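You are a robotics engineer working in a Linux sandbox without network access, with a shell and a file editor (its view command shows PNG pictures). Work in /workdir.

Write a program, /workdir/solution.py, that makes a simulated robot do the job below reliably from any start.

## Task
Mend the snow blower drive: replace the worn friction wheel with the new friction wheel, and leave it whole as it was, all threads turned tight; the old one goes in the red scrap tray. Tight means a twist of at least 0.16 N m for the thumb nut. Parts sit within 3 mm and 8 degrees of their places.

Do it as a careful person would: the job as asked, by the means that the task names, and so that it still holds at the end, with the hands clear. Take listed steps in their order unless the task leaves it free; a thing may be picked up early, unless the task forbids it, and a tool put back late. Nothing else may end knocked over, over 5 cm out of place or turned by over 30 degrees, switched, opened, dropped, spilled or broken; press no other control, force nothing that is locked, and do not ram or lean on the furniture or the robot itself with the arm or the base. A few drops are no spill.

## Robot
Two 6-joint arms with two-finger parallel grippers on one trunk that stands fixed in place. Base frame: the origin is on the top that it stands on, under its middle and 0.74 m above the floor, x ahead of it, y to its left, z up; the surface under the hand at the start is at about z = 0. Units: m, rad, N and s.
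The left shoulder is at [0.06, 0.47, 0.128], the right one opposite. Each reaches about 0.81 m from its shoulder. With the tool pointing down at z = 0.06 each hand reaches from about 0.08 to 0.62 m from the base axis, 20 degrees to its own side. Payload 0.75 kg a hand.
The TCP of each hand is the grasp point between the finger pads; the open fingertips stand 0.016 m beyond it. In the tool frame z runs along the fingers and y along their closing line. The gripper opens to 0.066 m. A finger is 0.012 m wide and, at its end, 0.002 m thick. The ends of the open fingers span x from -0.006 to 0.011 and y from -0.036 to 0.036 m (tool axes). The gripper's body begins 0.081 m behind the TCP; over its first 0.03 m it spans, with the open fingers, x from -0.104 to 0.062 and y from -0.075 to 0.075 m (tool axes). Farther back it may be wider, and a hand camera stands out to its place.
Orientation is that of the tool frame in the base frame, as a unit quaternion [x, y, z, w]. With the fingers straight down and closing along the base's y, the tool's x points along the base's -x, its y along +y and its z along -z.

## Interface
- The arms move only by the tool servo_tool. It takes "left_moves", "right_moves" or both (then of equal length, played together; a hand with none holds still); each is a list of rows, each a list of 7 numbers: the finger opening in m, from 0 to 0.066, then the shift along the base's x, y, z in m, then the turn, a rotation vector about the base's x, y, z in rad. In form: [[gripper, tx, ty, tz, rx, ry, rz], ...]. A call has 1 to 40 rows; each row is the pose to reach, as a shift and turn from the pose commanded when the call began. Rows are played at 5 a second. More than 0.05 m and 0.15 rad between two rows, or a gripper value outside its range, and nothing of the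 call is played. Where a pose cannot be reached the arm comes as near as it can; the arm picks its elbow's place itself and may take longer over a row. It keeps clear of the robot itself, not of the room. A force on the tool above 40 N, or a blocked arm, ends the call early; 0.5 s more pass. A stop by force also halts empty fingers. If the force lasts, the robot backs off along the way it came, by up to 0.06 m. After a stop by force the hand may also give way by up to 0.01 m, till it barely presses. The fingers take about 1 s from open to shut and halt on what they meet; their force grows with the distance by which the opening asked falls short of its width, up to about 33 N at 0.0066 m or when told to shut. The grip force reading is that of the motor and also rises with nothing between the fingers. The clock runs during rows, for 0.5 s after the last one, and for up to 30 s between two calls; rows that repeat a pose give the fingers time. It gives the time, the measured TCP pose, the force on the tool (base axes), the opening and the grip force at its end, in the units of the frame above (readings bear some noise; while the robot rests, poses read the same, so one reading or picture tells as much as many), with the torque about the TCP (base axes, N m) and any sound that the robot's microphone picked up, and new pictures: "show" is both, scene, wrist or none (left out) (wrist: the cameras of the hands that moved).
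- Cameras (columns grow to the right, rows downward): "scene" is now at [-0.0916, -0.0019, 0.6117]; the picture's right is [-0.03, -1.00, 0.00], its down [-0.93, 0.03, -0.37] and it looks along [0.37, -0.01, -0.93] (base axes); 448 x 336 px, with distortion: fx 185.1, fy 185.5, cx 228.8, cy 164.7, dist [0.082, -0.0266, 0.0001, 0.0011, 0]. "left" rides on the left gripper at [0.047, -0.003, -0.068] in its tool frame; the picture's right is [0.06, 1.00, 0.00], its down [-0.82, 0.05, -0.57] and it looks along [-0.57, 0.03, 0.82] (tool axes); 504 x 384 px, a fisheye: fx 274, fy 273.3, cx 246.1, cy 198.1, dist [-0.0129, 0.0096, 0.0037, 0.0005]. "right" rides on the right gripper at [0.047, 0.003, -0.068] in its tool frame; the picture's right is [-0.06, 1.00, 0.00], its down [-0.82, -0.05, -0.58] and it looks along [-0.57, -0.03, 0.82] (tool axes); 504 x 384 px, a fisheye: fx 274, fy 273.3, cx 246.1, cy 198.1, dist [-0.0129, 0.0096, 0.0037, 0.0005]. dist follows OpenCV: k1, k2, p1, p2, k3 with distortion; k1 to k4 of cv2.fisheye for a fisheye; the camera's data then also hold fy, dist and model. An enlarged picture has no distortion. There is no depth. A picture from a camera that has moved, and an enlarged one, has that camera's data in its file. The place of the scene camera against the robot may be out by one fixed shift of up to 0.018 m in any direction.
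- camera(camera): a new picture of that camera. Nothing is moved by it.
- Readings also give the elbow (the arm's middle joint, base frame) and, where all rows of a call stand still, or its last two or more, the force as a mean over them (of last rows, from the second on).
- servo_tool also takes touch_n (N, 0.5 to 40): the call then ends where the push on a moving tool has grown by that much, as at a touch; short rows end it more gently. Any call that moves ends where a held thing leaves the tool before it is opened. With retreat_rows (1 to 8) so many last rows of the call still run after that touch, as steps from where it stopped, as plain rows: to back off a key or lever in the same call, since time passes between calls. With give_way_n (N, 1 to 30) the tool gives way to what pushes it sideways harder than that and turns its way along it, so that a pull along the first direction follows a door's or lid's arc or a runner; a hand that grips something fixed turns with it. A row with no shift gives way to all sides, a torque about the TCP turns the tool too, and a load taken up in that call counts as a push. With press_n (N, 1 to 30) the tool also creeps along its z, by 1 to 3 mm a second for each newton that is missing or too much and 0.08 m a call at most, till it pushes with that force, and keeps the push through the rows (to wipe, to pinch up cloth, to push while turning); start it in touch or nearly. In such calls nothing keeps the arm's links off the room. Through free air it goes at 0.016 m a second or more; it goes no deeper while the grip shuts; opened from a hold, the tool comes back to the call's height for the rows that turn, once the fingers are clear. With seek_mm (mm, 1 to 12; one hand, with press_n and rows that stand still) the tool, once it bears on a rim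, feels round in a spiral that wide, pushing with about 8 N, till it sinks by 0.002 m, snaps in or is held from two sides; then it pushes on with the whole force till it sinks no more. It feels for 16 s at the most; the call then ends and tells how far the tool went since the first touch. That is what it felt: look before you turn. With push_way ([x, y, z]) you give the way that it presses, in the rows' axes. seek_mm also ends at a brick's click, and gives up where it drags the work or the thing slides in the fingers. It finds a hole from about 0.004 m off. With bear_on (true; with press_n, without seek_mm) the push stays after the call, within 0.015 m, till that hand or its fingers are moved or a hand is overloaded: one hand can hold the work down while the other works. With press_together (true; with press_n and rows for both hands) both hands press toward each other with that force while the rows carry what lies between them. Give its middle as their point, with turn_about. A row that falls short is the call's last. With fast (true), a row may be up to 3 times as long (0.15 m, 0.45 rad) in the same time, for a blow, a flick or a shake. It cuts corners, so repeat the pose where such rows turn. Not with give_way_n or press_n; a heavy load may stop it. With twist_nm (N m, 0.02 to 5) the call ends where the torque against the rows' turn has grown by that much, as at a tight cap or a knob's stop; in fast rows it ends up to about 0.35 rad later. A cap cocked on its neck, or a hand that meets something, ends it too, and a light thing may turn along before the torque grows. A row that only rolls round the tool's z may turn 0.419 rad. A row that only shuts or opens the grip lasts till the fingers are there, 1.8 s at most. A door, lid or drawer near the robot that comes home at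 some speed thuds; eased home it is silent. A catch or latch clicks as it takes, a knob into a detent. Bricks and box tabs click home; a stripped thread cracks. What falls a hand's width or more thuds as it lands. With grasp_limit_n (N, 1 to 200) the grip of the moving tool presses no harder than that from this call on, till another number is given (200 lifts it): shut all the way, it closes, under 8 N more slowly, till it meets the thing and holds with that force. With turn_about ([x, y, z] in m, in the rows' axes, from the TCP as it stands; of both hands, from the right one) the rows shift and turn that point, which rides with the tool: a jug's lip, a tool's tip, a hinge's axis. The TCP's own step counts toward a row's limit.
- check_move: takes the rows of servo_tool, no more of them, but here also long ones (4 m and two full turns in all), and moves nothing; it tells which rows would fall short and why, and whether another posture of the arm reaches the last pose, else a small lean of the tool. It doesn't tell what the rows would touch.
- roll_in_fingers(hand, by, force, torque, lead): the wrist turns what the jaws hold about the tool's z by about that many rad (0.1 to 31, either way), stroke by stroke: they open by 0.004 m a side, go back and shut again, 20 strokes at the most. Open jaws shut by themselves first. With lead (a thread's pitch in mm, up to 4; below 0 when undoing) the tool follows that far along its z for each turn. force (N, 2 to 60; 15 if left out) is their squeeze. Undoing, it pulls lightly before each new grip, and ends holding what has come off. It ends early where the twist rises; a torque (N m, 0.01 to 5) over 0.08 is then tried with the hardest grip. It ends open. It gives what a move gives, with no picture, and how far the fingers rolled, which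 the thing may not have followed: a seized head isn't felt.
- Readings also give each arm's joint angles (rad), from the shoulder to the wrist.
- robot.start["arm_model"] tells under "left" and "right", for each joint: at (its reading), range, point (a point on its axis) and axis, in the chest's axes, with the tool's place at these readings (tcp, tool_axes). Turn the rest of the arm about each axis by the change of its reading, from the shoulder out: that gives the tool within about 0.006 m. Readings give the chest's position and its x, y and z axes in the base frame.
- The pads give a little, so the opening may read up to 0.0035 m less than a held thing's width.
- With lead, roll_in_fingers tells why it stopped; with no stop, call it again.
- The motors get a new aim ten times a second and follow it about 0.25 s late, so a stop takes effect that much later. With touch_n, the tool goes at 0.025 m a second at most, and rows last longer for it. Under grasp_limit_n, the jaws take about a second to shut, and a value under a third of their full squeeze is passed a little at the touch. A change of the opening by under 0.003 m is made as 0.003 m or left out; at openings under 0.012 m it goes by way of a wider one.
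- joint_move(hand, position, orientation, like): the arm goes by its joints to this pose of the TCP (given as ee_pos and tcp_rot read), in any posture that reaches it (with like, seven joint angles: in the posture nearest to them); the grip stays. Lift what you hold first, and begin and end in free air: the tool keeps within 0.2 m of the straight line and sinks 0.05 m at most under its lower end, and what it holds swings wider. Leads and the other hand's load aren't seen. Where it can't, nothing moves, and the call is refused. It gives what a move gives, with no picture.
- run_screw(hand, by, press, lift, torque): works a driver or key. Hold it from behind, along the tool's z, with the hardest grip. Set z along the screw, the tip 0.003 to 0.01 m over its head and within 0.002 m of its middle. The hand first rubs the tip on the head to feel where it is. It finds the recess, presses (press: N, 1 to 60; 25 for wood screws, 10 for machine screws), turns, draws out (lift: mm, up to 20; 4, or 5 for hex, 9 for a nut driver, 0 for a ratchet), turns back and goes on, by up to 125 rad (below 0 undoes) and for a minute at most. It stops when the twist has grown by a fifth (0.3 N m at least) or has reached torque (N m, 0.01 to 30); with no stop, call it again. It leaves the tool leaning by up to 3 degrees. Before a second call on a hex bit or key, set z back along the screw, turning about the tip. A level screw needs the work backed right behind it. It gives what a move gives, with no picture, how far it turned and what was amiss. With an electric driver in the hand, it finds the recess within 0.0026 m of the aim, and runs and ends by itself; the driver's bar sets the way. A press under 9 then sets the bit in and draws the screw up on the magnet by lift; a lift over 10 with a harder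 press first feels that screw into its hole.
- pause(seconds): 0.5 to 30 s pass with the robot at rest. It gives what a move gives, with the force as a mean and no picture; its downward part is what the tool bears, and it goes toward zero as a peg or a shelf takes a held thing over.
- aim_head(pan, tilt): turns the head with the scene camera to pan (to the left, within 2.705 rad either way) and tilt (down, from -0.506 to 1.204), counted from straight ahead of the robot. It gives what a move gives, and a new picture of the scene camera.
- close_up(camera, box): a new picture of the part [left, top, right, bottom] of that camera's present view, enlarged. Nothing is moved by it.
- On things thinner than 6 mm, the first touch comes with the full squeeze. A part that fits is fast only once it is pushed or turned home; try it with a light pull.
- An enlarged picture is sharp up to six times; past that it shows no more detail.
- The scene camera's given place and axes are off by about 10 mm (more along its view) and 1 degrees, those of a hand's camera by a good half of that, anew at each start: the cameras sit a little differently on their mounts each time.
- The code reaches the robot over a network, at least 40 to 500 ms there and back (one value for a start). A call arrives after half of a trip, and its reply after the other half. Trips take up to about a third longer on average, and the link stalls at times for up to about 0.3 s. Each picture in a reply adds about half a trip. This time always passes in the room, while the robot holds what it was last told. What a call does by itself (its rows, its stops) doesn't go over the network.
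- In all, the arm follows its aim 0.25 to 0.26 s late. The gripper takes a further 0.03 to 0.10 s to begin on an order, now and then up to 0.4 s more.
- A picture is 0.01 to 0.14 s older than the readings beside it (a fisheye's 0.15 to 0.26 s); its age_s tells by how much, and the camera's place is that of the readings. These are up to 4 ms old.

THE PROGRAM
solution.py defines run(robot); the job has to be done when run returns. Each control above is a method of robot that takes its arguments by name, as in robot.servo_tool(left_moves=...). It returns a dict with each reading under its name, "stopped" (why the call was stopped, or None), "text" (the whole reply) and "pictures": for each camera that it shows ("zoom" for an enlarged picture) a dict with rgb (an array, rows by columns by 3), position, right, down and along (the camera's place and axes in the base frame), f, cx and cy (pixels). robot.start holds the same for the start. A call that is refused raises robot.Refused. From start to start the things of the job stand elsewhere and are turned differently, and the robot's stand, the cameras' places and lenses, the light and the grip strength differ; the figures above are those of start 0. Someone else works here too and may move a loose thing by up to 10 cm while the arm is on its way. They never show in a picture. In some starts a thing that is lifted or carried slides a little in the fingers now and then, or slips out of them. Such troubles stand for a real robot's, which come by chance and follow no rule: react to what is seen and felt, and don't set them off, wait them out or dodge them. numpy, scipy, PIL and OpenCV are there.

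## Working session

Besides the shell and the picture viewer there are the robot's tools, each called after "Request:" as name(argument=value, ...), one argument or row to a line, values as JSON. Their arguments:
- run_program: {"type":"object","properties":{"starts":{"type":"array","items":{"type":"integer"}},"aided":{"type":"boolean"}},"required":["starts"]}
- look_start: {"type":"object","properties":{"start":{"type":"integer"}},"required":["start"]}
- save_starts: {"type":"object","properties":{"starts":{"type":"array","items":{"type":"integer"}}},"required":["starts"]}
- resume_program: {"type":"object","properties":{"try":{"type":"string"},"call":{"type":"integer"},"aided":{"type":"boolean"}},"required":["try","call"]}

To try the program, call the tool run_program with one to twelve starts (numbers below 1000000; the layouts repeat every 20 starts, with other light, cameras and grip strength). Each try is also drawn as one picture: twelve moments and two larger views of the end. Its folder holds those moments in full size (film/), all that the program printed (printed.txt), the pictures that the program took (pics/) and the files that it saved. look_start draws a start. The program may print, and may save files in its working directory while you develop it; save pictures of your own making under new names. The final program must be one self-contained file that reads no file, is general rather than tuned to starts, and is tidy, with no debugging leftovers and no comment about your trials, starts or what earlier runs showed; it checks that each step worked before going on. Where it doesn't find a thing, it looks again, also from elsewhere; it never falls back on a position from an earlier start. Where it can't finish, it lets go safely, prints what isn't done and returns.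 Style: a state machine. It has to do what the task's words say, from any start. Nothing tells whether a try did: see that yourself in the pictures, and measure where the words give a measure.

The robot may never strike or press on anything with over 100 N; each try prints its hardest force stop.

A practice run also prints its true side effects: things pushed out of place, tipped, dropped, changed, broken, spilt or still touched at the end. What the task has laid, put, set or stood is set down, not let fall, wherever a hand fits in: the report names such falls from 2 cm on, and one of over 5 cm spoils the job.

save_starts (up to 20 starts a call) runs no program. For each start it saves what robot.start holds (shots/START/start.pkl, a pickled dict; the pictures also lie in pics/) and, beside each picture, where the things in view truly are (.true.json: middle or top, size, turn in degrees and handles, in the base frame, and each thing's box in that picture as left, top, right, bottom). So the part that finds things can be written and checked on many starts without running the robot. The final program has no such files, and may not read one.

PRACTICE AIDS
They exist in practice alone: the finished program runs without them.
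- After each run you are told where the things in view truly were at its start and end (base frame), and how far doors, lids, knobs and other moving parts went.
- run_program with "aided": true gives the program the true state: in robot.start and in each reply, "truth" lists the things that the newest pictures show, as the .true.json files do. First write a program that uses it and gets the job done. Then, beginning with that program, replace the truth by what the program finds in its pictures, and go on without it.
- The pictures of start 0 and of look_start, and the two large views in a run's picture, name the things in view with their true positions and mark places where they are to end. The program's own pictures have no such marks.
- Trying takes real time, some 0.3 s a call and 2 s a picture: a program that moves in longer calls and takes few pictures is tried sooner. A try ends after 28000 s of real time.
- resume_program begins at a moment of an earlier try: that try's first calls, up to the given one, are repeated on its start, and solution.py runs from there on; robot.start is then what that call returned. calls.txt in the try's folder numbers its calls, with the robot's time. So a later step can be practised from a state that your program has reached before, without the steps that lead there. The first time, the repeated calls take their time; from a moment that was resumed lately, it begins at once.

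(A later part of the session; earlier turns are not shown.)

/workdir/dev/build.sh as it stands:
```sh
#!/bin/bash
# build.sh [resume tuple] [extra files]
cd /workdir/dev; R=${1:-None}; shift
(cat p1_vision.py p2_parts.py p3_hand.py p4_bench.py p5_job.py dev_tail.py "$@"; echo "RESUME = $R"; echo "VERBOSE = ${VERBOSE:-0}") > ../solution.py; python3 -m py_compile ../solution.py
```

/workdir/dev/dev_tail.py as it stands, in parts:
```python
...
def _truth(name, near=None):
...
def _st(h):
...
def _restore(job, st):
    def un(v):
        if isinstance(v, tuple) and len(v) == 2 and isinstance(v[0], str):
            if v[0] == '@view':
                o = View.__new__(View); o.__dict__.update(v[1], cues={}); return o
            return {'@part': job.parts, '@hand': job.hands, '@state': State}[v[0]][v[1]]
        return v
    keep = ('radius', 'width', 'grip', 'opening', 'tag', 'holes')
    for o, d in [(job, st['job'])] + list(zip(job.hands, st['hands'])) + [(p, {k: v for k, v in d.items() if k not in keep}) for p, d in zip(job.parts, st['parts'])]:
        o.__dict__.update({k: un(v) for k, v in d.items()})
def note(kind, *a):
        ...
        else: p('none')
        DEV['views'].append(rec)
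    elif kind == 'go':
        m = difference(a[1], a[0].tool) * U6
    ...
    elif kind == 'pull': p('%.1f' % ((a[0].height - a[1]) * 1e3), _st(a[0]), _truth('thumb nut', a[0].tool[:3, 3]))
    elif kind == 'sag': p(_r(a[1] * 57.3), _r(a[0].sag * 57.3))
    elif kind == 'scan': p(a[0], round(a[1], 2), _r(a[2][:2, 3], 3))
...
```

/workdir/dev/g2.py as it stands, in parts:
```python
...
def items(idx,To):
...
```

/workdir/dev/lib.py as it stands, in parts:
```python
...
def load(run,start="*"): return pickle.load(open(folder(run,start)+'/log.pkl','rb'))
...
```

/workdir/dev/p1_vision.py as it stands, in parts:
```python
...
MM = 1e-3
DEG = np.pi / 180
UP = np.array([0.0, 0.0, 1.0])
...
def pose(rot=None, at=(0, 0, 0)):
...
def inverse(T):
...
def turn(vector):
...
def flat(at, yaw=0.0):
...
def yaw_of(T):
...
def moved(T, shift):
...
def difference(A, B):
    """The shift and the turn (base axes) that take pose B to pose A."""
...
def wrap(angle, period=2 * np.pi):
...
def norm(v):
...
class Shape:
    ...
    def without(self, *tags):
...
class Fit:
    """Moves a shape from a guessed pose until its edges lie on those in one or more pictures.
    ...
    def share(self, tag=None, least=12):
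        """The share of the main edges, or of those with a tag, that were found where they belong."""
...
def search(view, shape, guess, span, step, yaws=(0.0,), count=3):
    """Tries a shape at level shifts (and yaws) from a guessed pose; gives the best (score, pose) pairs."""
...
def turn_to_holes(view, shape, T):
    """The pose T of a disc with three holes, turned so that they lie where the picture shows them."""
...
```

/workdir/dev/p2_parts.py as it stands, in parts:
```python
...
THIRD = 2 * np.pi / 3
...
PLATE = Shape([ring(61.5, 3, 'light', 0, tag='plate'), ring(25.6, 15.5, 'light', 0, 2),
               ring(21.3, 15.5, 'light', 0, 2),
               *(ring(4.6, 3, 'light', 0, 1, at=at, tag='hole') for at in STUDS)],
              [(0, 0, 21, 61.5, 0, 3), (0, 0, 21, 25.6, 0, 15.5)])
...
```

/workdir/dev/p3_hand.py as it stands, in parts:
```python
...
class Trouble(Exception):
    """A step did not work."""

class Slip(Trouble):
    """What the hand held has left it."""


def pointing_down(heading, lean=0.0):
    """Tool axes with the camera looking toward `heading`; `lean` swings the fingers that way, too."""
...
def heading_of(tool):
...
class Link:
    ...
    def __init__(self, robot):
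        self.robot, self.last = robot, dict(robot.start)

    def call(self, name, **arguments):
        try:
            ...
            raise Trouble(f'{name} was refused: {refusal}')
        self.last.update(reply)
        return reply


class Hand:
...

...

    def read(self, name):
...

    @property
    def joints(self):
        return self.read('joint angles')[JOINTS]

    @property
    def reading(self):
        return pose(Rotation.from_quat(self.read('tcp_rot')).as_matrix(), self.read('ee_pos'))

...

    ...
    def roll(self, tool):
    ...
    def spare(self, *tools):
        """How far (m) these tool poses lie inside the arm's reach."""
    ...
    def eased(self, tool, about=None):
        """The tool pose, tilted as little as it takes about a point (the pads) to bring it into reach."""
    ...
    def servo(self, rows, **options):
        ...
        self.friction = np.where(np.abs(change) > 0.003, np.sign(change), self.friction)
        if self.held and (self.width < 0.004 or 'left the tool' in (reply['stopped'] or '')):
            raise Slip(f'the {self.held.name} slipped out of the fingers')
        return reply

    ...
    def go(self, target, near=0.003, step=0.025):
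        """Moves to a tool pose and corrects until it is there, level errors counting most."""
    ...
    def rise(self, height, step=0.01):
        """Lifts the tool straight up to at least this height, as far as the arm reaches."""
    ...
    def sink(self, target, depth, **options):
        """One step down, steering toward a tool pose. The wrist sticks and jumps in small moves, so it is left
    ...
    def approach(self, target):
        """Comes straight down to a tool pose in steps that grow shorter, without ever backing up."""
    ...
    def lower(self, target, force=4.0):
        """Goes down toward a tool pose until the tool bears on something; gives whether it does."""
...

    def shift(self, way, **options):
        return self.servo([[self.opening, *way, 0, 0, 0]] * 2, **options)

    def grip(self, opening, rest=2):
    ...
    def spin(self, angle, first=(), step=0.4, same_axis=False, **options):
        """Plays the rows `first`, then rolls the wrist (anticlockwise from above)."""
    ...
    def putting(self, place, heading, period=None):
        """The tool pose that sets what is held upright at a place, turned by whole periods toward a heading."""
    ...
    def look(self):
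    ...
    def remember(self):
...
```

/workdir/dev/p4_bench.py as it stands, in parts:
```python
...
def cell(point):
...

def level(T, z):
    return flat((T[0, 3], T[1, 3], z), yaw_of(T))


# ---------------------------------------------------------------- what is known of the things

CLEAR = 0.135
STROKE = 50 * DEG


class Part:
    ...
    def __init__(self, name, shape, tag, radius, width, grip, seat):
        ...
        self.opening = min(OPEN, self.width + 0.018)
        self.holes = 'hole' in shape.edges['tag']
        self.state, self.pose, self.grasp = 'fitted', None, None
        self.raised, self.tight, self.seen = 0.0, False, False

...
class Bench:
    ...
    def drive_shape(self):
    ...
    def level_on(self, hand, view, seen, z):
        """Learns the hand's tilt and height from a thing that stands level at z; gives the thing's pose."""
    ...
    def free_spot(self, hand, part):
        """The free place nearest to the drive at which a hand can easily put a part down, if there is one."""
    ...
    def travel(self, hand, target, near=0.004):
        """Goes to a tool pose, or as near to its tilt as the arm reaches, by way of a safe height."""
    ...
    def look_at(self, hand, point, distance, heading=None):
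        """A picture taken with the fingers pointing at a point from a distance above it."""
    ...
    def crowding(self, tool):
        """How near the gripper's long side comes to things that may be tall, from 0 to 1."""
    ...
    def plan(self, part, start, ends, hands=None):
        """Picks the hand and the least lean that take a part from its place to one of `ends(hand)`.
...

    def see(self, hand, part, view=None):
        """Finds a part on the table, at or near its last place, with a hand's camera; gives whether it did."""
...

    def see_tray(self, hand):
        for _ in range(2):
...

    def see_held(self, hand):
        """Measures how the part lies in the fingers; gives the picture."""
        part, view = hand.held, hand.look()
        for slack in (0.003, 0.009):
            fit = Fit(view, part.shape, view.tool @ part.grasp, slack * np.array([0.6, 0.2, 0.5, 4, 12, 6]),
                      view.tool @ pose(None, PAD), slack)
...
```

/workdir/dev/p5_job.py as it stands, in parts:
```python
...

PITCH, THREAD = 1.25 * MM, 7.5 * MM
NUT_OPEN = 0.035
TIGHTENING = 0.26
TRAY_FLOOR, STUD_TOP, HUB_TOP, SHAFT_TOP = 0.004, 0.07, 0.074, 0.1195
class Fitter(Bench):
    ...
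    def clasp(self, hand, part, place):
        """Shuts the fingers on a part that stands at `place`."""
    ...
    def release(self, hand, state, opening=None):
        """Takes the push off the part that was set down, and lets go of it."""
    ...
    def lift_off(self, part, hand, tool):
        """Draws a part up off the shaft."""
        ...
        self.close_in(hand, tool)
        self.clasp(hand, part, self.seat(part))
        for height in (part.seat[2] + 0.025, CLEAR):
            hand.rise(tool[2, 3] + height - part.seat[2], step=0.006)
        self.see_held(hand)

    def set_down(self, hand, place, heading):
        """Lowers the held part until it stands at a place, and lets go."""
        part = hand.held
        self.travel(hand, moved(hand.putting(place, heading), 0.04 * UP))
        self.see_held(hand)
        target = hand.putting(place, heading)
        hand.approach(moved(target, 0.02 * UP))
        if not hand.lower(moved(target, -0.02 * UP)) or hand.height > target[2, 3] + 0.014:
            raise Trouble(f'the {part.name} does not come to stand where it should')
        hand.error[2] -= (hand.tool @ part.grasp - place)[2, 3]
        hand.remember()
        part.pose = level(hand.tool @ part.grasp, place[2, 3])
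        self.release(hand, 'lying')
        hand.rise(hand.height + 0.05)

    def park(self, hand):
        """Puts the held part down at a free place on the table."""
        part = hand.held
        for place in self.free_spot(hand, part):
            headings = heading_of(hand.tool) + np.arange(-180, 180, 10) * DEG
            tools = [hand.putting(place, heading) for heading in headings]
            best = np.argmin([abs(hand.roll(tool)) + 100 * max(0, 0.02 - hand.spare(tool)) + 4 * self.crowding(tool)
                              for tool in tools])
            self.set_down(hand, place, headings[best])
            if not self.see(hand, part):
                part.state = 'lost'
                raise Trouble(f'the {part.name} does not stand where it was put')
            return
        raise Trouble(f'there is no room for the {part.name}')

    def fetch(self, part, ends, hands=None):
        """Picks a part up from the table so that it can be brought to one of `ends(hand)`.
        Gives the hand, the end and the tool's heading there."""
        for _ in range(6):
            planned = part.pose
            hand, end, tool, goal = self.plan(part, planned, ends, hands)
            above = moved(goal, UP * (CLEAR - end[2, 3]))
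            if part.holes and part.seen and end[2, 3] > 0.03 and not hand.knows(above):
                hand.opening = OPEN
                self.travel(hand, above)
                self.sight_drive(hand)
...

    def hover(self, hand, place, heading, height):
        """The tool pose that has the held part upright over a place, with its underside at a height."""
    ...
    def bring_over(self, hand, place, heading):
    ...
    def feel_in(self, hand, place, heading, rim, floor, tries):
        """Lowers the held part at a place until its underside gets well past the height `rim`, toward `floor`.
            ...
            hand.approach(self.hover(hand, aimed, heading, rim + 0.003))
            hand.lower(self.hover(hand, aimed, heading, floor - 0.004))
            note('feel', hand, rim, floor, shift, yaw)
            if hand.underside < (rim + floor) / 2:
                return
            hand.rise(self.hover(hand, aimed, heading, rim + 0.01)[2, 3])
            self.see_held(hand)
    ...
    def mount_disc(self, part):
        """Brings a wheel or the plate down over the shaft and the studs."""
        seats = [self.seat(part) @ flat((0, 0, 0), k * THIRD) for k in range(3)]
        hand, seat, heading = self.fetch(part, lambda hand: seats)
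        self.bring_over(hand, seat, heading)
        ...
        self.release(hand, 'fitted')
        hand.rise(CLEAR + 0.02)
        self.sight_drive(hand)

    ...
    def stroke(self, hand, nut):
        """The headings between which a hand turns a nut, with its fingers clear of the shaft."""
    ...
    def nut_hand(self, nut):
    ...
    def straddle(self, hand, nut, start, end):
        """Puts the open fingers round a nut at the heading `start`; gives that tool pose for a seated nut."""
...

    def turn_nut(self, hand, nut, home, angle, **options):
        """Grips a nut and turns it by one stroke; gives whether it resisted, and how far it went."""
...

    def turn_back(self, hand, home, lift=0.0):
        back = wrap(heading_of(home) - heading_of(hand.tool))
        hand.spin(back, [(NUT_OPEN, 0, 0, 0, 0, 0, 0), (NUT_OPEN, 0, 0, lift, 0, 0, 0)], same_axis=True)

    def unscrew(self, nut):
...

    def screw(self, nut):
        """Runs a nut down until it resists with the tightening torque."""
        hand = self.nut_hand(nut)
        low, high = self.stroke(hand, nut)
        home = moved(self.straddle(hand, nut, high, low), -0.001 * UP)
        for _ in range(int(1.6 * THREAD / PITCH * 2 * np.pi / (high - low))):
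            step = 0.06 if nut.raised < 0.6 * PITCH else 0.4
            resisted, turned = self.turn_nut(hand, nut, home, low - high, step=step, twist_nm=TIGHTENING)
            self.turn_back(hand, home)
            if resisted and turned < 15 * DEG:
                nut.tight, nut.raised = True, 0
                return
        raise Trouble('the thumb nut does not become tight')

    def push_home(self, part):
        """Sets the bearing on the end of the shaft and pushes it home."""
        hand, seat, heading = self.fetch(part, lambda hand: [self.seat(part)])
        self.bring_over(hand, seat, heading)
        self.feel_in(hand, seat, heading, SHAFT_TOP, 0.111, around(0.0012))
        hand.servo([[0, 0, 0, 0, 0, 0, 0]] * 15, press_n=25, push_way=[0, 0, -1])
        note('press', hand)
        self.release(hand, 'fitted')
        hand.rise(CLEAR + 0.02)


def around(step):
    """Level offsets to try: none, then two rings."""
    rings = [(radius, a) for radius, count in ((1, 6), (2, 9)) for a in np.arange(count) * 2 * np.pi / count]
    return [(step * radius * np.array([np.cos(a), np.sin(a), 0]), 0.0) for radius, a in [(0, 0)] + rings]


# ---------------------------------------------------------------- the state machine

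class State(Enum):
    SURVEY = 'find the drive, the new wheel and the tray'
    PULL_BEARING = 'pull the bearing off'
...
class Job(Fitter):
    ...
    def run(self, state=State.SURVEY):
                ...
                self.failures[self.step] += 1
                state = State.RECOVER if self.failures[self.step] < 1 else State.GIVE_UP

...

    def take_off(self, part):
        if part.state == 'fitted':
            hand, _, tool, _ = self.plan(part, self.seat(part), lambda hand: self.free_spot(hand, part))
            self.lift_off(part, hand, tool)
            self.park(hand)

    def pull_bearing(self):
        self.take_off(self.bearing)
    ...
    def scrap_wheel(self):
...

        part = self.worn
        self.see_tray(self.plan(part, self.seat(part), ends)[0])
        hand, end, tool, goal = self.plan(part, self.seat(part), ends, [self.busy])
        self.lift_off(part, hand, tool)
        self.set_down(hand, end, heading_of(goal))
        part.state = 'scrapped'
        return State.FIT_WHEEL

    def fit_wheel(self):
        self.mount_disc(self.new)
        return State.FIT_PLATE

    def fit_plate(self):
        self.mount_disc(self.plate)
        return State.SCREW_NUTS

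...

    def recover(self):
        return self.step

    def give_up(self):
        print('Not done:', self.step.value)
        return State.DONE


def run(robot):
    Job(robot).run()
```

```bash
cd /workdir/dev; nproc; python3 - <<'E'
from lib import *
L=load(21,'4'); o=L[670-594][2]; print({k:v for k,v in o.items() if k in('heard','sound','stopped') or 'hear' in k}, list(o.keys()))
print(o['text'][-400:])
import re
for run in (7,15):
  for d in glob.glob(f'/workdir/runs/{run:03d}_start*'):
    L=pickle.load(open(d+'/log.pkl','rb'))
    print(d,[(i,l) for i,(n,k,o) in enumerate(L) for l in o.get('text','').split('\n') if 'heard' in l or 'left the tool' in l])
E
```

```text
2
{'stopped': None, 'heard': 'snap'} ['stopped', 'text', 'time', 'left_ee_pos', 'left_tcp_rot', 'left_wrist_force', 'left_mean force', 'left_torque', 'left_width', 'left_grasp_force', 'left_joint angles', 'left_elbow', 'right_ee_pos', 'right_tcp_rot', 'right_wrist_force', 'right_mean force', 'right_torque', 'right_width', 'right_grasp_force', 'right_joint angles', 'right_elbow', "right joints allow a turn about the tool's z of", 'chest position', 'chest axes', 'head pan, tilt', 'heard', 'truth', 'pictures', 'wall']
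ight_torque: [-0.24, 0.14, -0.09]
right_width: 0.039
right_grasp_force: 32.5
right_joint angles: [1.227, 0.525, 0.0, 1.197, -0.047, 1.368, -0.464]
right_elbow: [0.1281, -0.2799, 0.358]
right joints allow a turn about the tool's z of: [3.491, -2.443]
chest position: [0.0001, -0.0, 0.1281]
chest axes: [[1.0, 0.0, 0.0002], [0.0, 1.0, 0.0], [-0.0002, 0.0, 1.0]]
head pan, tilt: [0.0, 1.201]
heard: snap
/workdir/runs/007_start0 [(14, 'heard: pop'), (15, 'stopped in row 6 (right hand): the held thing left the tool; the commanded pose is now the measured one')]
/workdir/runs/015_start0 [(40, 'heard: pop'), (329, 'stopped in row 6 (left hand): the held thing left the tool; the commanded pose is now the measured one')]
/workdir/runs/015_start8 [(40, 'heard: pop')]
/workdir/runs/015_start5 []
/workdir/runs/015_start4 [(45, 'heard: pop')]
```

```bash
cd /workdir/dev; python3 - <<'E'
s=open('p3_hand.py').read()
s=s.replace("""        self.robot, self.last = robot, dict(robot.start)
""","""        self.robot, self.last, self.heard = robot, dict(robot.start), ''
""").replace("""        self.last.update(reply)
        return reply
""","""        self.last.update(reply)
        self.heard += str(reply.get('heard') or '')
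        return reply
""")
s=s.replace('''    @property
    def width(self):''','''    @property
    def twist(self):
        """The torque with which what is held resists a clockwise turn."""
        return -self.read('torque') @ self.reading[:3, 2]

    @property
    def width(self):''')
open('p3_hand.py','w').write(s)

s=open('p4_bench.py').read()
a=s.index("    def see(self, hand, part, view=None):"); b=s.index("    def see_tray(self, hand):")
s=s[:a]+'''    def spot(self, hand, part, view):
        """The fit of a part that stands at or near its last place in a hand's picture, if it is there."""
        shape, tilt = part.shape.without('hole'), 0.03 if part.radius > 0.05 else 0.008
        spread = [0.006, 0.006, 0.003, tilt, tilt, 0.02]
        others = [other.pose for other in self.parts if other.state == 'lying' and other is not part]
        hiding = [(hand.held.shape, view.tool @ hand.held.grasp)] if hand.held else []
        fits = [Fit(view, shape, part.pose, spread, others=hiding)]
        if fits[0].share() < 0.75:
            fits += [Fit(view, shape, T, spread, others=hiding)
                     for _, T in search(view, shape, part.pose, 0.13, part.radius / 20 + 0.002, count=5)]
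        fits = [fit for fit in fits if all(norm((fit.pose - T)[:2, 3]) > 0.02 for T in others)]
        fit = max(fits, key=lambda fit: fit.share() - norm((fit.pose - part.pose)[:2, 3]), default=None)
        note('see', hand, view, fit, part)
        if fit is None or fit.share() < part.least:
            return None
        if part.holes:
            fit = Fit(view, part.shape, turn_to_holes(view, part.shape, fit.pose), spread, slack=0.002, others=hiding)
            note('holes', hand, view, fit, part)
        return fit

    def see(self, hand, part, view=None):
        """Finds a loose part with a hand's camera and takes the hand's tilt from it; gives whether it did."""
        view = view or hand.look()
        fit = self.spot(hand, part, view)
        if fit:
            part.pose = self.level_on(hand, view, fit.pose, part.pose[2, 3])
        return fit is not None

    def see_on_drive(self, hand, part):
        """Whether a lost part has dropped back over the shaft or its stud; takes in how high it sits."""
        view = self.look_at(hand, self.drive[:3, 3] + 0.07 * UP, 0.11)
        shape, seat = part.shape.without('hole'), self.drive @ flat(part.seat)
        heights = (0, THREAD) if part in self.nuts else (0, 0.01, 0.02)
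        fit = max((Fit(view, shape, moved(seat, z * UP), [0.002, 0.002, 0.004, 0.03, 0.03, 0.01],
                       others=[(self.drive_shape(), self.drive)]) for z in heights), key=Fit.share)
        note('see', hand, view, fit, part)
        shift = (fit.pose - seat)[:3, 3]
        if fit.share() < part.least or norm(shift[:2]) > 0.005:
            return False
        part.state, part.raised = 'fitted', THREAD if part in self.nuts else shift[2] * (shift[2] > 0.005)
        return True

    def locate(self, part):
        """Looks for a lost part at its last place, then round about."""
        last = part.pose[:3, 3] * (1, 1, 0)
        if norm(last - self.drive[:3, 3]) < 0.08 and self.see_on_drive(self.busy, part):
            return
        for offset, _ in around(0.14)[:7]:
            point = last + offset
            hand = min(self.hands, key=lambda hand: norm(hand.shoulder - point))
            if self.room[1][cell(point)] < 0.1 and norm(offset):
                continue
            part.pose = flat(point)
            if self.see(hand, part, self.look_at(hand, point + 0.03 * UP, 0.14)):
                part.state = 'lying'
                return
        part.pose = flat(last)
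        raise Trouble(f'the {part.name} is not to be found')

'''+s[b:]
s=s.replace("STROKE = 50 * DEG\n","STROKE = 50 * DEG\nPITCH, THREAD = 1.25 * MM, 7.5 * MM\n")
s=s.replace("        self.holes = 'hole' in shape.edges['tag']\n","        self.holes = 'hole' in shape.edges['tag']\n        self.least = 0.55 if shape is PLATE else 0.7\n")
s=s.replace('''def level(T, z):
    return flat((T[0, 3], T[1, 3], z), yaw_of(T))
''','''def level(T, z):
    return flat((T[0, 3], T[1, 3], z), yaw_of(T))


def around(step):
    """Level offsets to try, each with no turn: none, then two rings."""
    rings = [(radius, a) for radius, count in ((1, 6), (2, 9)) for a in np.arange(count) * 2 * np.pi / count]
    return [(step * radius * np.array([np.cos(a), np.sin(a), 0]), 0.0) for radius, a in [(0, 0)] + rings]
''')
s=s.replace("""        for slack in (0.003, 0.009):
            fit = Fit(view, part.shape, view.tool @ part.grasp,""","""        if part.holes and not part.seen:
            part.grasp = inverse(view.tool) @ turn_to_holes(view, part.shape, view.tool @ part.grasp)
        for slack in (0.003, 0.009):
            fit = Fit(view, part.shape, view.tool @ part.grasp,""")
open('p4_bench.py','w').write(s)

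s=open('p5_job.py').read()
s=s.replace("PITCH, THREAD = 1.25 * MM, 7.5 * MM\n","").replace("TIGHTENING = 0.26","TIGHT = 0.4")
a=s.index("def around(step):"); b=s.index("# ---------------------------------------------------------------- the state machine")
s=s[:a]+s[b:]
a=s.index("    def set_down(self, hand, place, heading):"); b=s.index("    def fetch(self")
s=s[:a]+'''    def set_down(self, hand, place, heading):
        """Lowers the held part until it stands at a place, and lets go; gives False if the place is taken."""
        part = hand.held
        self.travel(hand, moved(hand.putting(place, heading), 0.05 * UP))
        view = self.see_held(hand)
        for other in self.parts:
            if other.state == 'lying' and norm((other.pose - place)[:2, 3]) < 0.13 + part.radius + other.radius:
                fit = self.spot(hand, other, view)
                if fit and norm((fit.pose - other.pose)[:2, 3]) > 0.02:
                    other.pose, other.seen = level(fit.pose, other.pose[2, 3]), False
                    if norm((other.pose - place)[:2, 3]) < part.radius + other.radius + 0.03:
                        return False
        target = hand.putting(place, heading)
        hand.go(hand.eased(moved(target, 0.035 * UP)))
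        hand.approach(moved(target, 0.016 * UP))
        if not hand.lower(moved(target, -0.02 * UP)) or hand.height > target[2, 3] + 0.014:
            raise Trouble(f'the {part.name} does not come to stand where it should')
        hand.error[2] -= hand.underside - place[2, 3]
        hand.remember()
        part.pose = level(hand.tool @ part.grasp, place[2, 3])
        self.release(hand, 'lying')
        hand.rise(hand.height + 0.05)
        if not self.see(hand, part):
            part.state = 'lost'
            raise Trouble(f'the {part.name} does not stand where it was put')
        return True

    def park(self, hand):
        """Puts the held part down at a free place on the table."""
        part = hand.held
        for _ in range(3):
            for place in self.free_spot(hand, part):
                headings = heading_of(hand.tool) + np.arange(-180, 180, 10) * DEG
                tools = [hand.putting(place, heading) for heading in headings]
                best = np.argmin([abs(hand.roll(tool)) + 100 * max(0, 0.02 - hand.spare(tool))
                                  + 4 * self.crowding(tool) for tool in tools])
                if self.set_down(hand, place, headings[best]):
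                    return
        raise Trouble(f'there is no room for the {part.name}')

'''+s[b:]
s=s.replace('''    def hover(self, hand, place, heading, height):''','''    def take(self, part, ends, hands=None):
        """Takes a part from the table or the drive; gives the same as `fetch`."""
        if part.state == 'lying':
            return self.fetch(part, ends, hands)
        hand, end, tool, goal = self.plan(part, self.seat(part), ends, hands)
        self.lift_off(part, hand, tool)
        return hand, end, heading_of(goal)

    def hover(self, hand, place, heading, height):''')
s=s.replace('''        self.clasp(hand, part, self.seat(part))
        for height in (part.seat[2] + 0.025, CLEAR):
            hand.rise(tool[2, 3] + height - part.seat[2], step=0.006)
''','''        self.clasp(hand, part, self.seat(part))
        part.raised, part.seen = 0.0, False
        for height in (hand.underside + 0.025, CLEAR):
            hand.rise(hand.height + height - hand.underside, step=0.006)
''')
s=s.replace('''            hand.lower(self.hover(hand, aimed, heading, floor - 0.004))
            note('feel', hand, rim, floor, shift, yaw)
            if hand.underside < (rim + floor) / 2:
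                return
''','''            target = self.hover(hand, aimed, heading, floor - 0.004)
            hand.lower(target)
            if hand.underside > floor + 0.0015 and not hand.held.holes:
                hand.lower(target, 8.0)
            note('feel', hand, rim, floor, shift, yaw)
            if floor - 0.0035 < hand.underside < (rim + floor) / 2 or hand.underside < floor and floor > 0.08:
                return
''')
s=s.replace("hand, seat, heading = self.fetch(part, lambda hand: seats)","hand, seat, heading = self.take(part, lambda hand: seats)")
s=s.replace("seats = [self.seat(part) @ flat((0, 0, 0), k * THIRD) for k in range(3)]","seats = [self.drive @ flat(part.seat, k * THIRD) for k in range(3)]")
a=s.index("    def turn_nut(self"); b=s.index("    def turn_back(self")
s=s[:a]+'''    def turn_nut(self, hand, nut, home, angle):
        """Grips a nut and turns it by one stroke."""
        fix = difference(moved(home, nut.raised * UP), hand.tool) / 2
        fix *= min(1, 0.1 / (norm(fix[3:]) + 1e-9))
        height = hand.height
        hand.spin(angle, [(NUT_OPEN, *fix), (0, *fix)])
        note('stroke', hand, nut, fix, height)
        if abs(hand.width - nut.width) > 0.005:
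            hand.grip(NUT_OPEN)
            raise Trouble('the fingers missed the thumb nut')
        nut.raised = np.clip(nut.raised + PITCH * angle / (2 * np.pi), 0, THREAD)

    def tighten(self, hand, nut, home, angle):
        """One slow stroke. Where the nut begins to resist, the wrist goes on in small steps until the twist is
        enough, for a stop on torque turns it back a little. Gives whether the nut is tight."""
        def left():
            return abs(angle) - wrap(heading_of(home) - heading_of(hand.tool))

        self.turn_nut(hand, nut, home, 0.0)
        hand.spin(angle, step=0.1, same_axis=True, twist_nm=0.25)
        note('twist', hand, left())
        for _ in range(20):
            if hand.twist > TIGHT or left() < 8 * DEG:
                break
            hand.spin(-5 * DEG, same_axis=True)
            note('twist', hand, left())
        nut.raised = max(0, nut.raised - PITCH * (abs(angle) - left()) / (2 * np.pi))
        return hand.twist > TIGHT

'''+s[b:]
s=s.replace('''    def turn_back(self, hand, home, lift=0.0):
        back = wrap(heading_of(home) - heading_of(hand.tool))
        hand.spin(back, [(NUT_OPEN, 0, 0, 0, 0, 0, 0), (NUT_OPEN, 0, 0, lift, 0, 0, 0)], same_axis=True)
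''','''    def turn_back(self, hand, home):
        back = wrap(heading_of(home) - heading_of(hand.tool))
        hand.spin(back, [(NUT_OPEN, 0, 0, 0, 0, 0, 0)] * 2, same_axis=True)
''')
a=s.index("    def screw(self, nut):"); b=s.index("# ---------------------------------------------------------------- the state machine")
s=s[:a]+'''    def screw(self, nut):
        """Runs a nut down and tightens it."""
        hand = self.nut_hand(nut)
        low, high = self.stroke(hand, nut)
        home = moved(self.straddle(hand, nut, high, low), -0.001 * UP)
        for _ in range(int(1.5 * THREAD / PITCH * 2 * np.pi / (high - low))):
            if nut.raised > 0.45 * PITCH:
                self.turn_nut(hand, nut, home, low - high)
            elif self.tighten(hand, nut, home, low - high):
                hand.grip(NUT_OPEN)
                note('twist', hand, 0)
                nut.tight, nut.raised = True, 0.0
                return
            self.turn_back(hand, home)
        raise Trouble('the thumb nut does not become tight')

    def push_home(self, part):
        """Sets the bearing on the end of the shaft and pushes it, ever harder, until it snaps home."""
        hand, seat, heading = self.take(part, lambda hand: [self.drive @ flat(part.seat)])
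        self.bring_over(hand, seat, heading)
        self.link.heard = ''
        self.feel_in(hand, seat, heading, SHAFT_TOP, 0.109, around(0.0015))
        for force in (14, 20, 26, 32, 36):
            if not self.link.heard:
                hand.sink(hand.tool, 0.004 + force / 1200, touch_n=force)
                hand.ease_off()
                note('press', hand)
        part.tight = bool(self.link.heard)
        self.release(hand, 'fitted')
        hand.rise(CLEAR + 0.02)
        if not part.tight:
            raise Trouble('the bearing does not snap home')


'''+s[b:]
a=s.index("    def take_off(self, part):"); b=s.index("    def pull_bearing(self):")
s=s[:a]+'''    def take_off(self, part):
        if part.state == 'fitted':
            self.park(self.take(part, lambda hand: self.free_spot(hand, part))[0])

'''+s[b:]
a=s.index("        part = self.worn\n"); b=s.index("    def fit_wheel(self):")
s=s[:a]+'''        part = self.worn
        if part.state == 'lying' and norm((part.pose - self.tray)[:2, 3]) < 0.03:
            part.state = 'scrapped'
            return State.FIT_WHEEL
        self.see_tray(self.plan(part, self.seat(part) if part.state == 'fitted' else part.pose, ends)[0])
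        hand, end, heading = self.take(part, ends, [self.busy])
        if not self.set_down(hand, end, heading):
            raise Trouble('something lies in the tray')
        return State.SCRAP_WHEEL

'''+s[b:]
s=s.replace('''        self.mount_disc(self.new)
''','''        if self.new.state != 'fitted' or self.new.raised:
            self.mount_disc(self.new)
''').replace('''        self.mount_disc(self.plate)
''','''        if self.plate.state != 'fitted' or self.plate.raised:
            self.mount_disc(self.plate)
''')
s=s.replace('''    def recover(self):
        return self.step
''','''    def recover(self):
        hand = self.busy
        if hand and hand.held and hand.width < hand.held.width - 0.005:
            part, hand.held = hand.held, None
            part.state, part.pose, part.seen = 'lost', hand.tool @ part.grasp, False
            hand.grip(part.opening)
        if hand:
            hand.rise(CLEAR + 0.02)
            if hand.held:
                self.park(hand)
        for part in self.parts:
            if part.state == 'lost':
                self.locate(part)
        return self.step
''').replace("self.failures[self.step] < 1","self.failures[self.step] < 3")
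open('p5_job.py','w').write(s)

s=open('p3_hand.py').read()
s=s.replace('''    def shift(self, way, **options):''','''    def ease_off(self):
        """Takes back the aim until the tool barely presses."""
        for _ in range(4):
            push = self.read('wrist_force')[2]
            if push > 6:
                self.shift(UP * min(0.012, push / 2500))

    def shift(self, way, **options):''')
s=s.replace("""        if self.held and (self.width < 0.004 or 'left the tool' in (reply['stopped'] or '')):
            raise Slip""","""        if self.held and (self.width < self.held.width - 0.005 or 'left the tool' in (reply['stopped'] or '')):
            self.grip_lost = True
            raise Slip""")
s=s.replace("            self.grip_lost = True\n","""            part, self.held = self.held, None
            part.state, part.pose, part.seen, self.opening = 'lost', self.tool @ part.grasp, False, part.opening
""").replace("raise Slip(f'the {self.held.name} slipped out of the fingers')","raise Trouble(f'the {part.name} slipped out of the fingers')")
s=s.replace('''class Slip(Trouble):
    """What the hand held has left it."""


''','')
open('p3_hand.py','w').write(s)
s=open('p5_job.py').read()
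a=s.index("        if hand and hand.held and hand.width"); b=s.index("            hand.rise(CLEAR + 0.02)\n            if hand.held:")
s=s[:a]+"        if hand:\n            hand.grip(hand.opening)\n"+s[b:]
open('p5_job.py','w').write(s)
s=open('dev_tail.py').read()
s=s.replace("    elif kind == 'sag':","    elif kind == 'twist': p('%.2f left %.0f' % (a[0].twist, a[1] / DEG), _st(a[0]), _truth('thumb nut', a[0].tool[:3, 3]))\n    elif kind == 'sag':")
s=s.replace("'tag', 'holes')","'tag', 'holes', 'least')")
open('dev_tail.py','w').write(s)
E
VERBOSE=0 ./build.sh None
```

```text
(no output)
```

Request:
run_program(
  starts=[0,1,2,3,5,8],
  aided=true,
)

```text
start 0: the program ran to its end; ended at 1854 s after 910 calls; force stops 0; side effects: friction wheel is still touched; fw bearing is still touched; picture: runs/022_start0/film.png
truly, at the start (base frame, m): new friction wheel middle [0.067, -0.276, 0.012], turned 172.0 degrees; clamp plate middle [0.29, -0.1, 0.061], turned -90.0 degrees; thumb nut middle [0.34, -0.1, 0.073], turned -90.0 degrees; thumb nut middle [0.265, -0.057, 0.073], turned -90.0 degrees; thumb nut middle [0.265, -0.143, 0.073], turned -90.0 degrees; ball bearing middle [0.29, -0.1, 0.111], turned -90.0 degrees; worn friction wheel middle [0.29, -0.1, 0.062], turned -90.0 degrees; scrap top [0.28, 0.17, 0.004], turned -90.0 degrees; red scrap tray middle [0.28, 0.17, 0.013], turned -90.0 degrees; leaflet middle [0.534, 0.114, 0.133], turned -82.0 degrees
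truly, at the end (base frame, m): new friction wheel middle [0.29, -0.1, 0.062], turned -90.0 degrees; clamp plate middle [0.29, -0.1, 0.061], turned -90.0 degrees; thumb nut middle [0.34, -0.1, 0.073], turned -156.0 degrees; thumb nut middle [0.265, -0.057, 0.073], turned -168.0 degrees; thumb nut middle [0.265, -0.143, 0.073], turned -125.0 degrees; ball bearing middle [0.29, -0.1, 0.112], turned -95.0 degrees; worn friction wheel middle [0.282, 0.169, 0.016], turned -69.0 degrees; scrap top [0.28, 0.17, 0.004], turned -90.0 degrees; red scrap tray middle [0.28, 0.17, 0.013], turned -90.0 degrees; leaflet middle [0.534, 0.114, 0.133], turned -82.0 degrees
While trying to push the bearing home: the bearing slipped out of the fingers.
    821 servo:588 < sink:660 < push_home:1423 < push_bearing:1537 < run:1461 F[-0.9,-0.7,1.4] T[0.0,0.01,-0.04] w32.6 row 10 (right hand): TOUCH 
While trying to push the bearing home: the bearing slipped out of the fingers.
    866 servo:588 < sink:660 < push_home:1423 < push_bearing:1537 < run:1461 F[-1.9,-1.1,13.3] T[-0.08,0.04,0.0] w33.8  
While trying to push the bearing home: the bearing slipped out of the fingers.
    910 servo:588 < sink:660 < push_home:1423 < push_bearing:1537 < run:1461 F[-5.5,-9.9,33.0] T[-0.37,0.44,0.12] w32.6  
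Not done: push the bearing home
0:SURVEY 26:PULL_BEARIN 58:UNDO_NUTS 147:UNDO_NUTS 229:UNDO_NUTS 305:UNDO_NUTS 305:LIFT_PLATE 341:SCRAP_WHEEL 388:SCRAP_WHEEL 388:FIT_WHEEL 446:FIT_PLATE 482:SCREW_NUTS 520:SCREW_NUTS 585:SCREW_NUTS 622:SCREW_NUTS 682:SCREW_NUTS 718:SCREW_NUTS 777:SCREW_NUTS 777:PUSH_BEARIN 821:RECOVER 825:PUSH_BEARIN 866:RECOVER 870:PUSH_BEARIN 910:GIVE_UP wall 617

start 1: the program ran to its end; ended at 924 s after 494 calls; force stops 0; side effects: none; picture: runs/022_start1/film.png
truly, at the start (base frame, m): new friction wheel middle [0.189, -0.258, 0.012], turned 61.0 degrees; clamp plate middle [0.29, 0.0, 0.061], turned -90.0 degrees; thumb nut middle [0.34, 0.0, 0.073], turned -90.0 degrees; thumb nut middle [0.265, 0.043, 0.073], turned -90.0 degrees; thumb nut middle [0.265, -0.043, 0.073], turned -90.0 degrees; ball bearing middle [0.29, 0.0, 0.111], turned -90.0 degrees; worn friction wheel middle [0.29, 0.0, 0.062], turned -90.0 degrees; scrap top [0.28, 0.27, 0.004], turned -90.0 degrees; leaflet middle [0.517, 0.139, 0.133], turned -87.0 degrees; red scrap tray middle [0.28, 0.27, 0.013], turned -90.0 degrees
truly, at the end (base frame, m): new friction wheel middle [0.289, 0.0, 0.062], turned 30.0 degrees; clamp plate middle [0.29, 0.0, 0.061], turned -91.0 degrees; thumb nut middle [0.388, -0.162, 0.017], turned 155.0 degrees; thumb nut middle [0.322, 0.429, 0.017], turned -69.0 degrees; thumb nut middle [0.359, -0.226, 0.017], turned -127.0 degrees; ball bearing middle [0.313, -0.169, 0.006], turned -100.0 degrees; worn friction wheel middle [0.279, 0.268, 0.016], turned -120.0 degrees; scrap top [0.28, 0.27, 0.004], turned -90.0 degrees; leaflet middle [0.517, 0.139, 0.133], turned -87.0 degrees; red scrap tray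 middle [0.28, 0.27, 0.013], turned -90.0 degrees
While trying to screw the thumb nuts on tight: no hand can move the thumb nut.
    492 plan:1042 < fetch:1225 < place_nut:1394 < screw_nuts:1529 < run:1461 F[-0.5,1.9,-1.4] T[-0.05,-0.01,-0.04] w65.5  
While trying to screw the thumb nuts on tight: no hand can move the thumb nut.
    493 plan:1042 < fetch:1225 < place_nut:1394 < screw_nuts:1529 < run:1461 F[0.2,1.7,-1.2] T[-0.01,-0.01,-0.05] w65.5  
While trying to screw the thumb nuts on tight: no hand can move the thumb nut.
    494 plan:1042 < fetch:1225 < place_nut:1394 < screw_nuts:1529 < run:1461 F[-0.2,0.9,-1.4] T[-0.04,0.01,-0.03] w65.5  
Not done: screw the thumb nuts on tight
0:SURVEY 30:PULL_BEARIN 60:UNDO_NUTS 155:UNDO_NUTS 233:UNDO_NUTS 314:UNDO_NUTS 314:LIFT_PLATE 353:SCRAP_WHEEL 392:SCRAP_WHEEL 392:FIT_WHEEL 452:FIT_PLATE 492:SCREW_NUTS 492:RECOVER 493:SCREW_NUTS 493:RECOVER 494:SCREW_NUTS 494:GIVE_UP wall 338

start 2: the program ran to its end; ended at 1478 s after 834 calls; force stops 0; side effects: none; picture: runs/022_start2/film.png
truly, at the start (base frame, m): new friction wheel middle [0.423, -0.23, 0.012], turned -14.0 degrees; clamp plate middle [0.29, -0.05, 0.061], turned -90.0 degrees; thumb nut middle [0.34, -0.05, 0.073], turned -90.0 degrees; thumb nut middle [0.265, -0.007, 0.073], turned -90.0 degrees; thumb nut middle [0.265, -0.093, 0.073], turned -90.0 degrees; ball bearing middle [0.29, -0.05, 0.111], turned -90.0 degrees; worn friction wheel middle [0.29, -0.05, 0.062], turned -90.0 degrees; scrap top [0.28, 0.22, 0.004], turned -90.0 degrees; leaflet middle [0.522, 0.105, 0.133], turned -82.0 degrees; red scrap tray middle [0.28, 0.22, 0.013], turned -90.0 degrees
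truly, at the end (base frame, m): new friction wheel middle [0.29, -0.051, 0.062], turned 30.0 degrees; clamp plate middle [0.289, -0.05, 0.061], turned -90.0 degrees; thumb nut middle [0.34, -0.05, 0.073], turned -102.0 degrees; thumb nut middle [0.265, -0.007, 0.073], turned -176.0 degrees; thumb nut middle [0.265, -0.093, 0.073], turned -127.0 degrees; ball bearing middle [0.29, -0.05, 0.111], turned -91.0 degrees; worn friction wheel middle [0.283, 0.216, 0.016], turned -60.0 degrees; scrap top [0.28, 0.22, 0.004], turned -90.0 degrees; red scrap tray middle [0.28, 0.22, 0.013], turned -90.0 degrees
0:SURVEY 28:PULL_BEARIN 60:UNDO_NUTS 153:UNDO_NUTS 233:UNDO_NUTS 310:UNDO_NUTS 310:LIFT_PLATE 343:SCRAP_WHEEL 382:SCRAP_WHEEL 382:FIT_WHEEL 443:FIT_PLATE 486:SCREW_NUTS 518:SCREW_NUTS 584:SCREW_NUTS 617:SCREW_NUTS 682:SCREW_NUTS 719:SCREW_NUTS 781:SCREW_NUTS 781:PUSH_BEARIN 829:INSPECT wall 508

start 3: the program ran to its end; ended at 1970 s after 940 calls; force stops 0; side effects: friction wheel is still touched; fw bearing is still touched; picture: runs/022_start3/film.png
truly, at the start (base frame, m): new friction wheel middle [0.183, -0.149, 0.012], turned -76.0 degrees; clamp plate middle [0.34, -0.1, 0.061], turned -90.0 degrees; thumb nut middle [0.39, -0.1, 0.073], turned -90.0 degrees; thumb nut middle [0.315, -0.057, 0.073], turned -90.0 degrees; thumb nut middle [0.315, -0.143, 0.073], turned -90.0 degrees; ball bearing middle [0.34, -0.1, 0.111], turned -90.0 degrees; worn friction wheel middle [0.34, -0.1, 0.062], turned -90.0 degrees; scrap top [0.33, 0.17, 0.004], turned -90.0 degrees; red scrap tray middle [0.33, 0.17, 0.013], turned -90.0 degrees; leaflet middle [0.554, 0.122, 0.133], turned -94.0 degrees
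truly, at the end (base frame, m): new friction wheel middle [0.341, -0.101, 0.062], turned 30.0 degrees; clamp plate middle [0.34, -0.101, 0.061], turned -90.0 degrees; thumb nut middle [0.39, -0.1, 0.073], turned -159.0 degrees; thumb nut middle [0.315, -0.057, 0.073], turned -139.0 degrees; thumb nut middle [0.315, -0.143, 0.073], turned -131.0 degrees; ball bearing middle [0.34, -0.1, 0.112], turned -88.0 degrees; worn friction wheel middle [0.323, 0.167, 0.016], turned -83.0 degrees; scrap top [0.33, 0.17, 0.004], turned -90.0 degrees; red scrap tray middle [0.33, 0.17, 0.013], turned -90.0 degrees; leaflet middle [0.554, 0.122, 0.133], turned -94.0 degrees
While trying to push the bearing home: the bearing slipped out of the fingers.
    852 servo:588 < sink:660 < push_home:1423 < push_bearing:1537 < run:1461 F[-0.3,-1.4,15.8] T[-0.02,0.16,-0.01] w33.9  
While trying to push the bearing home: the bearing slipped out of the fingers.
    897 servo:588 < sink:660 < push_home:1423 < push_bearing:1537 < run:1461 F[-1.6,-2.9,19.8] T[-0.05,0.16,0.01] w32.5  
While trying to push the bearing home: the bearing slipped out of the fingers.
    940 servo:588 < sink:660 < push_home:1423 < push_bearing:1537 < run:1461 F[-5.2,-7.5,31.3] T[-0.55,0.19,-0.07] w32.5  
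Not done: push the bearing home
0:SURVEY 27:PULL_BEARIN 61:UNDO_NUTS 159:UNDO_NUTS 242:UNDO_NUTS 319:UNDO_NUTS 319:LIFT_PLATE 357:SCRAP_WHEEL 397:SCRAP_WHEEL 397:FIT_WHEEL 449:FIT_PLATE 510:SCREW_NUTS 546:SCREW_NUTS 623:SCREW_NUTS 658:SCREW_NUTS 718:SCREW_NUTS 752:SCREW_NUTS 811:SCREW_NUTS 811:PUSH_BEARIN 852:RECOVER 856:PUSH_BEARIN 897:RECOVER 902:PUSH_BEARIN 940:GIVE_UP wall 657

start 5: the program ran to its end; ended at 1743 s after 1035 calls; force stops 1, the hardest at 40 N; side effects: fw bearing is still touched; picture: runs/022_start5/film.png
truly, at the start (base frame, m): new friction wheel middle [0.147, -0.174, 0.012], turned -158.0 degrees; clamp plate middle [0.29, 0.05, 0.061], turned -90.0 degrees; thumb nut middle [0.34, 0.05, 0.073], turned -90.0 degrees; thumb nut middle [0.265, 0.093, 0.073], turned -90.0 degrees; thumb nut middle [0.265, 0.007, 0.073], turned -90.0 degrees; ball bearing middle [0.29, 0.05, 0.111], turned -90.0 degrees; worn friction wheel middle [0.29, 0.05, 0.062], turned -90.0 degrees; scrap top [0.28, 0.32, 0.004], turned -90.0 degrees; red scrap tray middle [0.28, 0.32, 0.013], turned -90.0 degrees; leaflet middle [0.552, 0.269, 0.133], turned -89.0 degrees
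truly, at the end (base frame, m): new friction wheel middle [0.291, 0.05, 0.062], turned 30.0 degrees; clamp plate middle [0.291, 0.05, 0.061], turned -90.0 degrees; thumb nut middle [0.34, 0.05, 0.073], turned 58.0 degrees; thumb nut middle [0.265, 0.093, 0.073], turned -130.0 degrees; thumb nut middle [0.265, 0.007, 0.073], turned -103.0 degrees; ball bearing middle [0.29, 0.05, 0.112], turned -89.0 degrees; worn friction wheel middle [0.284, 0.317, 0.016], turned -99.0 degrees; scrap top [0.28, 0.32, 0.004], turned -90.0 degrees; red scrap tray middle [0.28, 0.32, 0.013], turned -90.0 degrees; leaflet middle [0.552, 0.269, 0.133], turned -89.0 degrees
While trying to push the bearing home: the bearing slipped out of the fingers.
    948 servo:588 < sink:660 < push_home:1423 < push_bearing:1537 < run:1461 F[-5.5,9.9,36.9] T[0.32,0.37,-0.1] w32.1  
While trying to push the bearing home: the bearing slipped out of the fingers.
    986 servo:588 < sink:660 < push_home:1423 < push_bearing:1537 < run:1461 F[-0.6,1.6,14.5] T[0.12,0.06,0.02] w32.9  ['stops so far: 1, the hardest at 40 N']
While trying to push the bearing home: the bearing slipped out of the fingers.
    1035 servo:588 < sink:660 < push_home:1423 < push_bearing:1537 < run:1461 F[-0.2,-0.8,15.0] T[0.12,0.01,-0.02] w32.7  ['stops so far: 1, the hardest at 40 N']
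Not done: push the bearing home
0:SURVEY 31:PULL_BEARIN 65:UNDO_NUTS 157:UNDO_NUTS 236:UNDO_NUTS 317:UNDO_NUTS 317:LIFT_PLATE 359:SCRAP_WHEEL 394:SCRAP_WHEEL 394:FIT_WHEEL 457:FIT_PLATE 505:SCREW_NUTS 563:SCREW_NUTS 633:SCREW_NUTS 680:SCREW_NUTS 740:SCREW_NUTS 843:SCREW_NUTS 906:SCREW_NUTS 906:PUSH_BEARIN 948:RECOVER 953:PUSH_BEARIN 986:RECOVER 991:PUSH_BEARIN 1035:GIVE_UP wall 624

start 8: the program ran to its end; ended at 1607 s after 854 calls; force stops 0; side effects: none; picture: runs/022_start8/film.png
truly, at the start (base frame, m): new friction wheel middle [0.335, -0.183, 0.012], turned -32.0 degrees; clamp plate middle [0.19, -0.05, 0.061], turned -90.0 degrees; thumb nut middle [0.24, -0.05, 0.073], turned -90.0 degrees; thumb nut middle [0.165, -0.007, 0.073], turned -90.0 degrees; thumb nut middle [0.165, -0.093, 0.073], turned -90.0 degrees; ball bearing middle [0.19, -0.05, 0.111], turned -90.0 degrees; worn friction wheel middle [0.19, -0.05, 0.062], turned -90.0 degrees; scrap top [0.18, 0.22, 0.004], turned -90.0 degrees; leaflet middle [0.425, 0.247, 0.133], turned -81.0 degrees; red scrap tray middle [0.18, 0.22, 0.013], turned -90.0 degrees
truly, at the end (base frame, m): new friction wheel middle [0.19, -0.05, 0.062], turned 31.0 degrees; clamp plate middle [0.19, -0.05, 0.061], turned -90.0 degrees; thumb nut middle [0.24, -0.05, 0.073], turned 120.0 degrees; thumb nut middle [0.165, -0.007, 0.073], turned -88.0 degrees; thumb nut middle [0.165, -0.093, 0.073], turned -102.0 degrees; ball bearing middle [0.19, -0.05, 0.111], turned -99.0 degrees; worn friction wheel middle [0.18, 0.222, 0.016], turned 172.0 degrees; scrap top [0.18, 0.22, 0.004], turned -90.0 degrees; leaflet middle [0.425, 0.247, 0.133], turned -81.0 degrees; red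 scrap tray middle [0.18, 0.22, 0.013], turned -90.0 degrees
While trying to put the worn wheel in the scrap tray: the worn wheel slipped out of the fingers.
    365 servo:588 < move:619 < rise:643 < lift_off:1177 < take:1258 < scrap_wheel:1511 < run:1461 F[-1.7,3.9,-2.4] T[0.0,-0.01,-0.01] w0.0 row 12 (left hand): the held thing left the tool 
0:SURVEY 29:PULL_BEARIN 61:UNDO_NUTS 145:UNDO_NUTS 233:UNDO_NUTS 309:UNDO_NUTS 309:LIFT_PLATE 344:SCRAP_WHEEL 365:RECOVER 369:SCRAP_WHEEL 408:SCRAP_WHEEL 408:FIT_WHEEL 464:FIT_PLATE 504:SCREW_NUTS 539:SCREW_NUTS 604:SCREW_NUTS 638:SCREW_NUTS 710:SCREW_NUTS 745:SCREW_NUTS 804:SCREW_NUTS 804:PUSH_BEARIN 849:INSPECT wall 556
```

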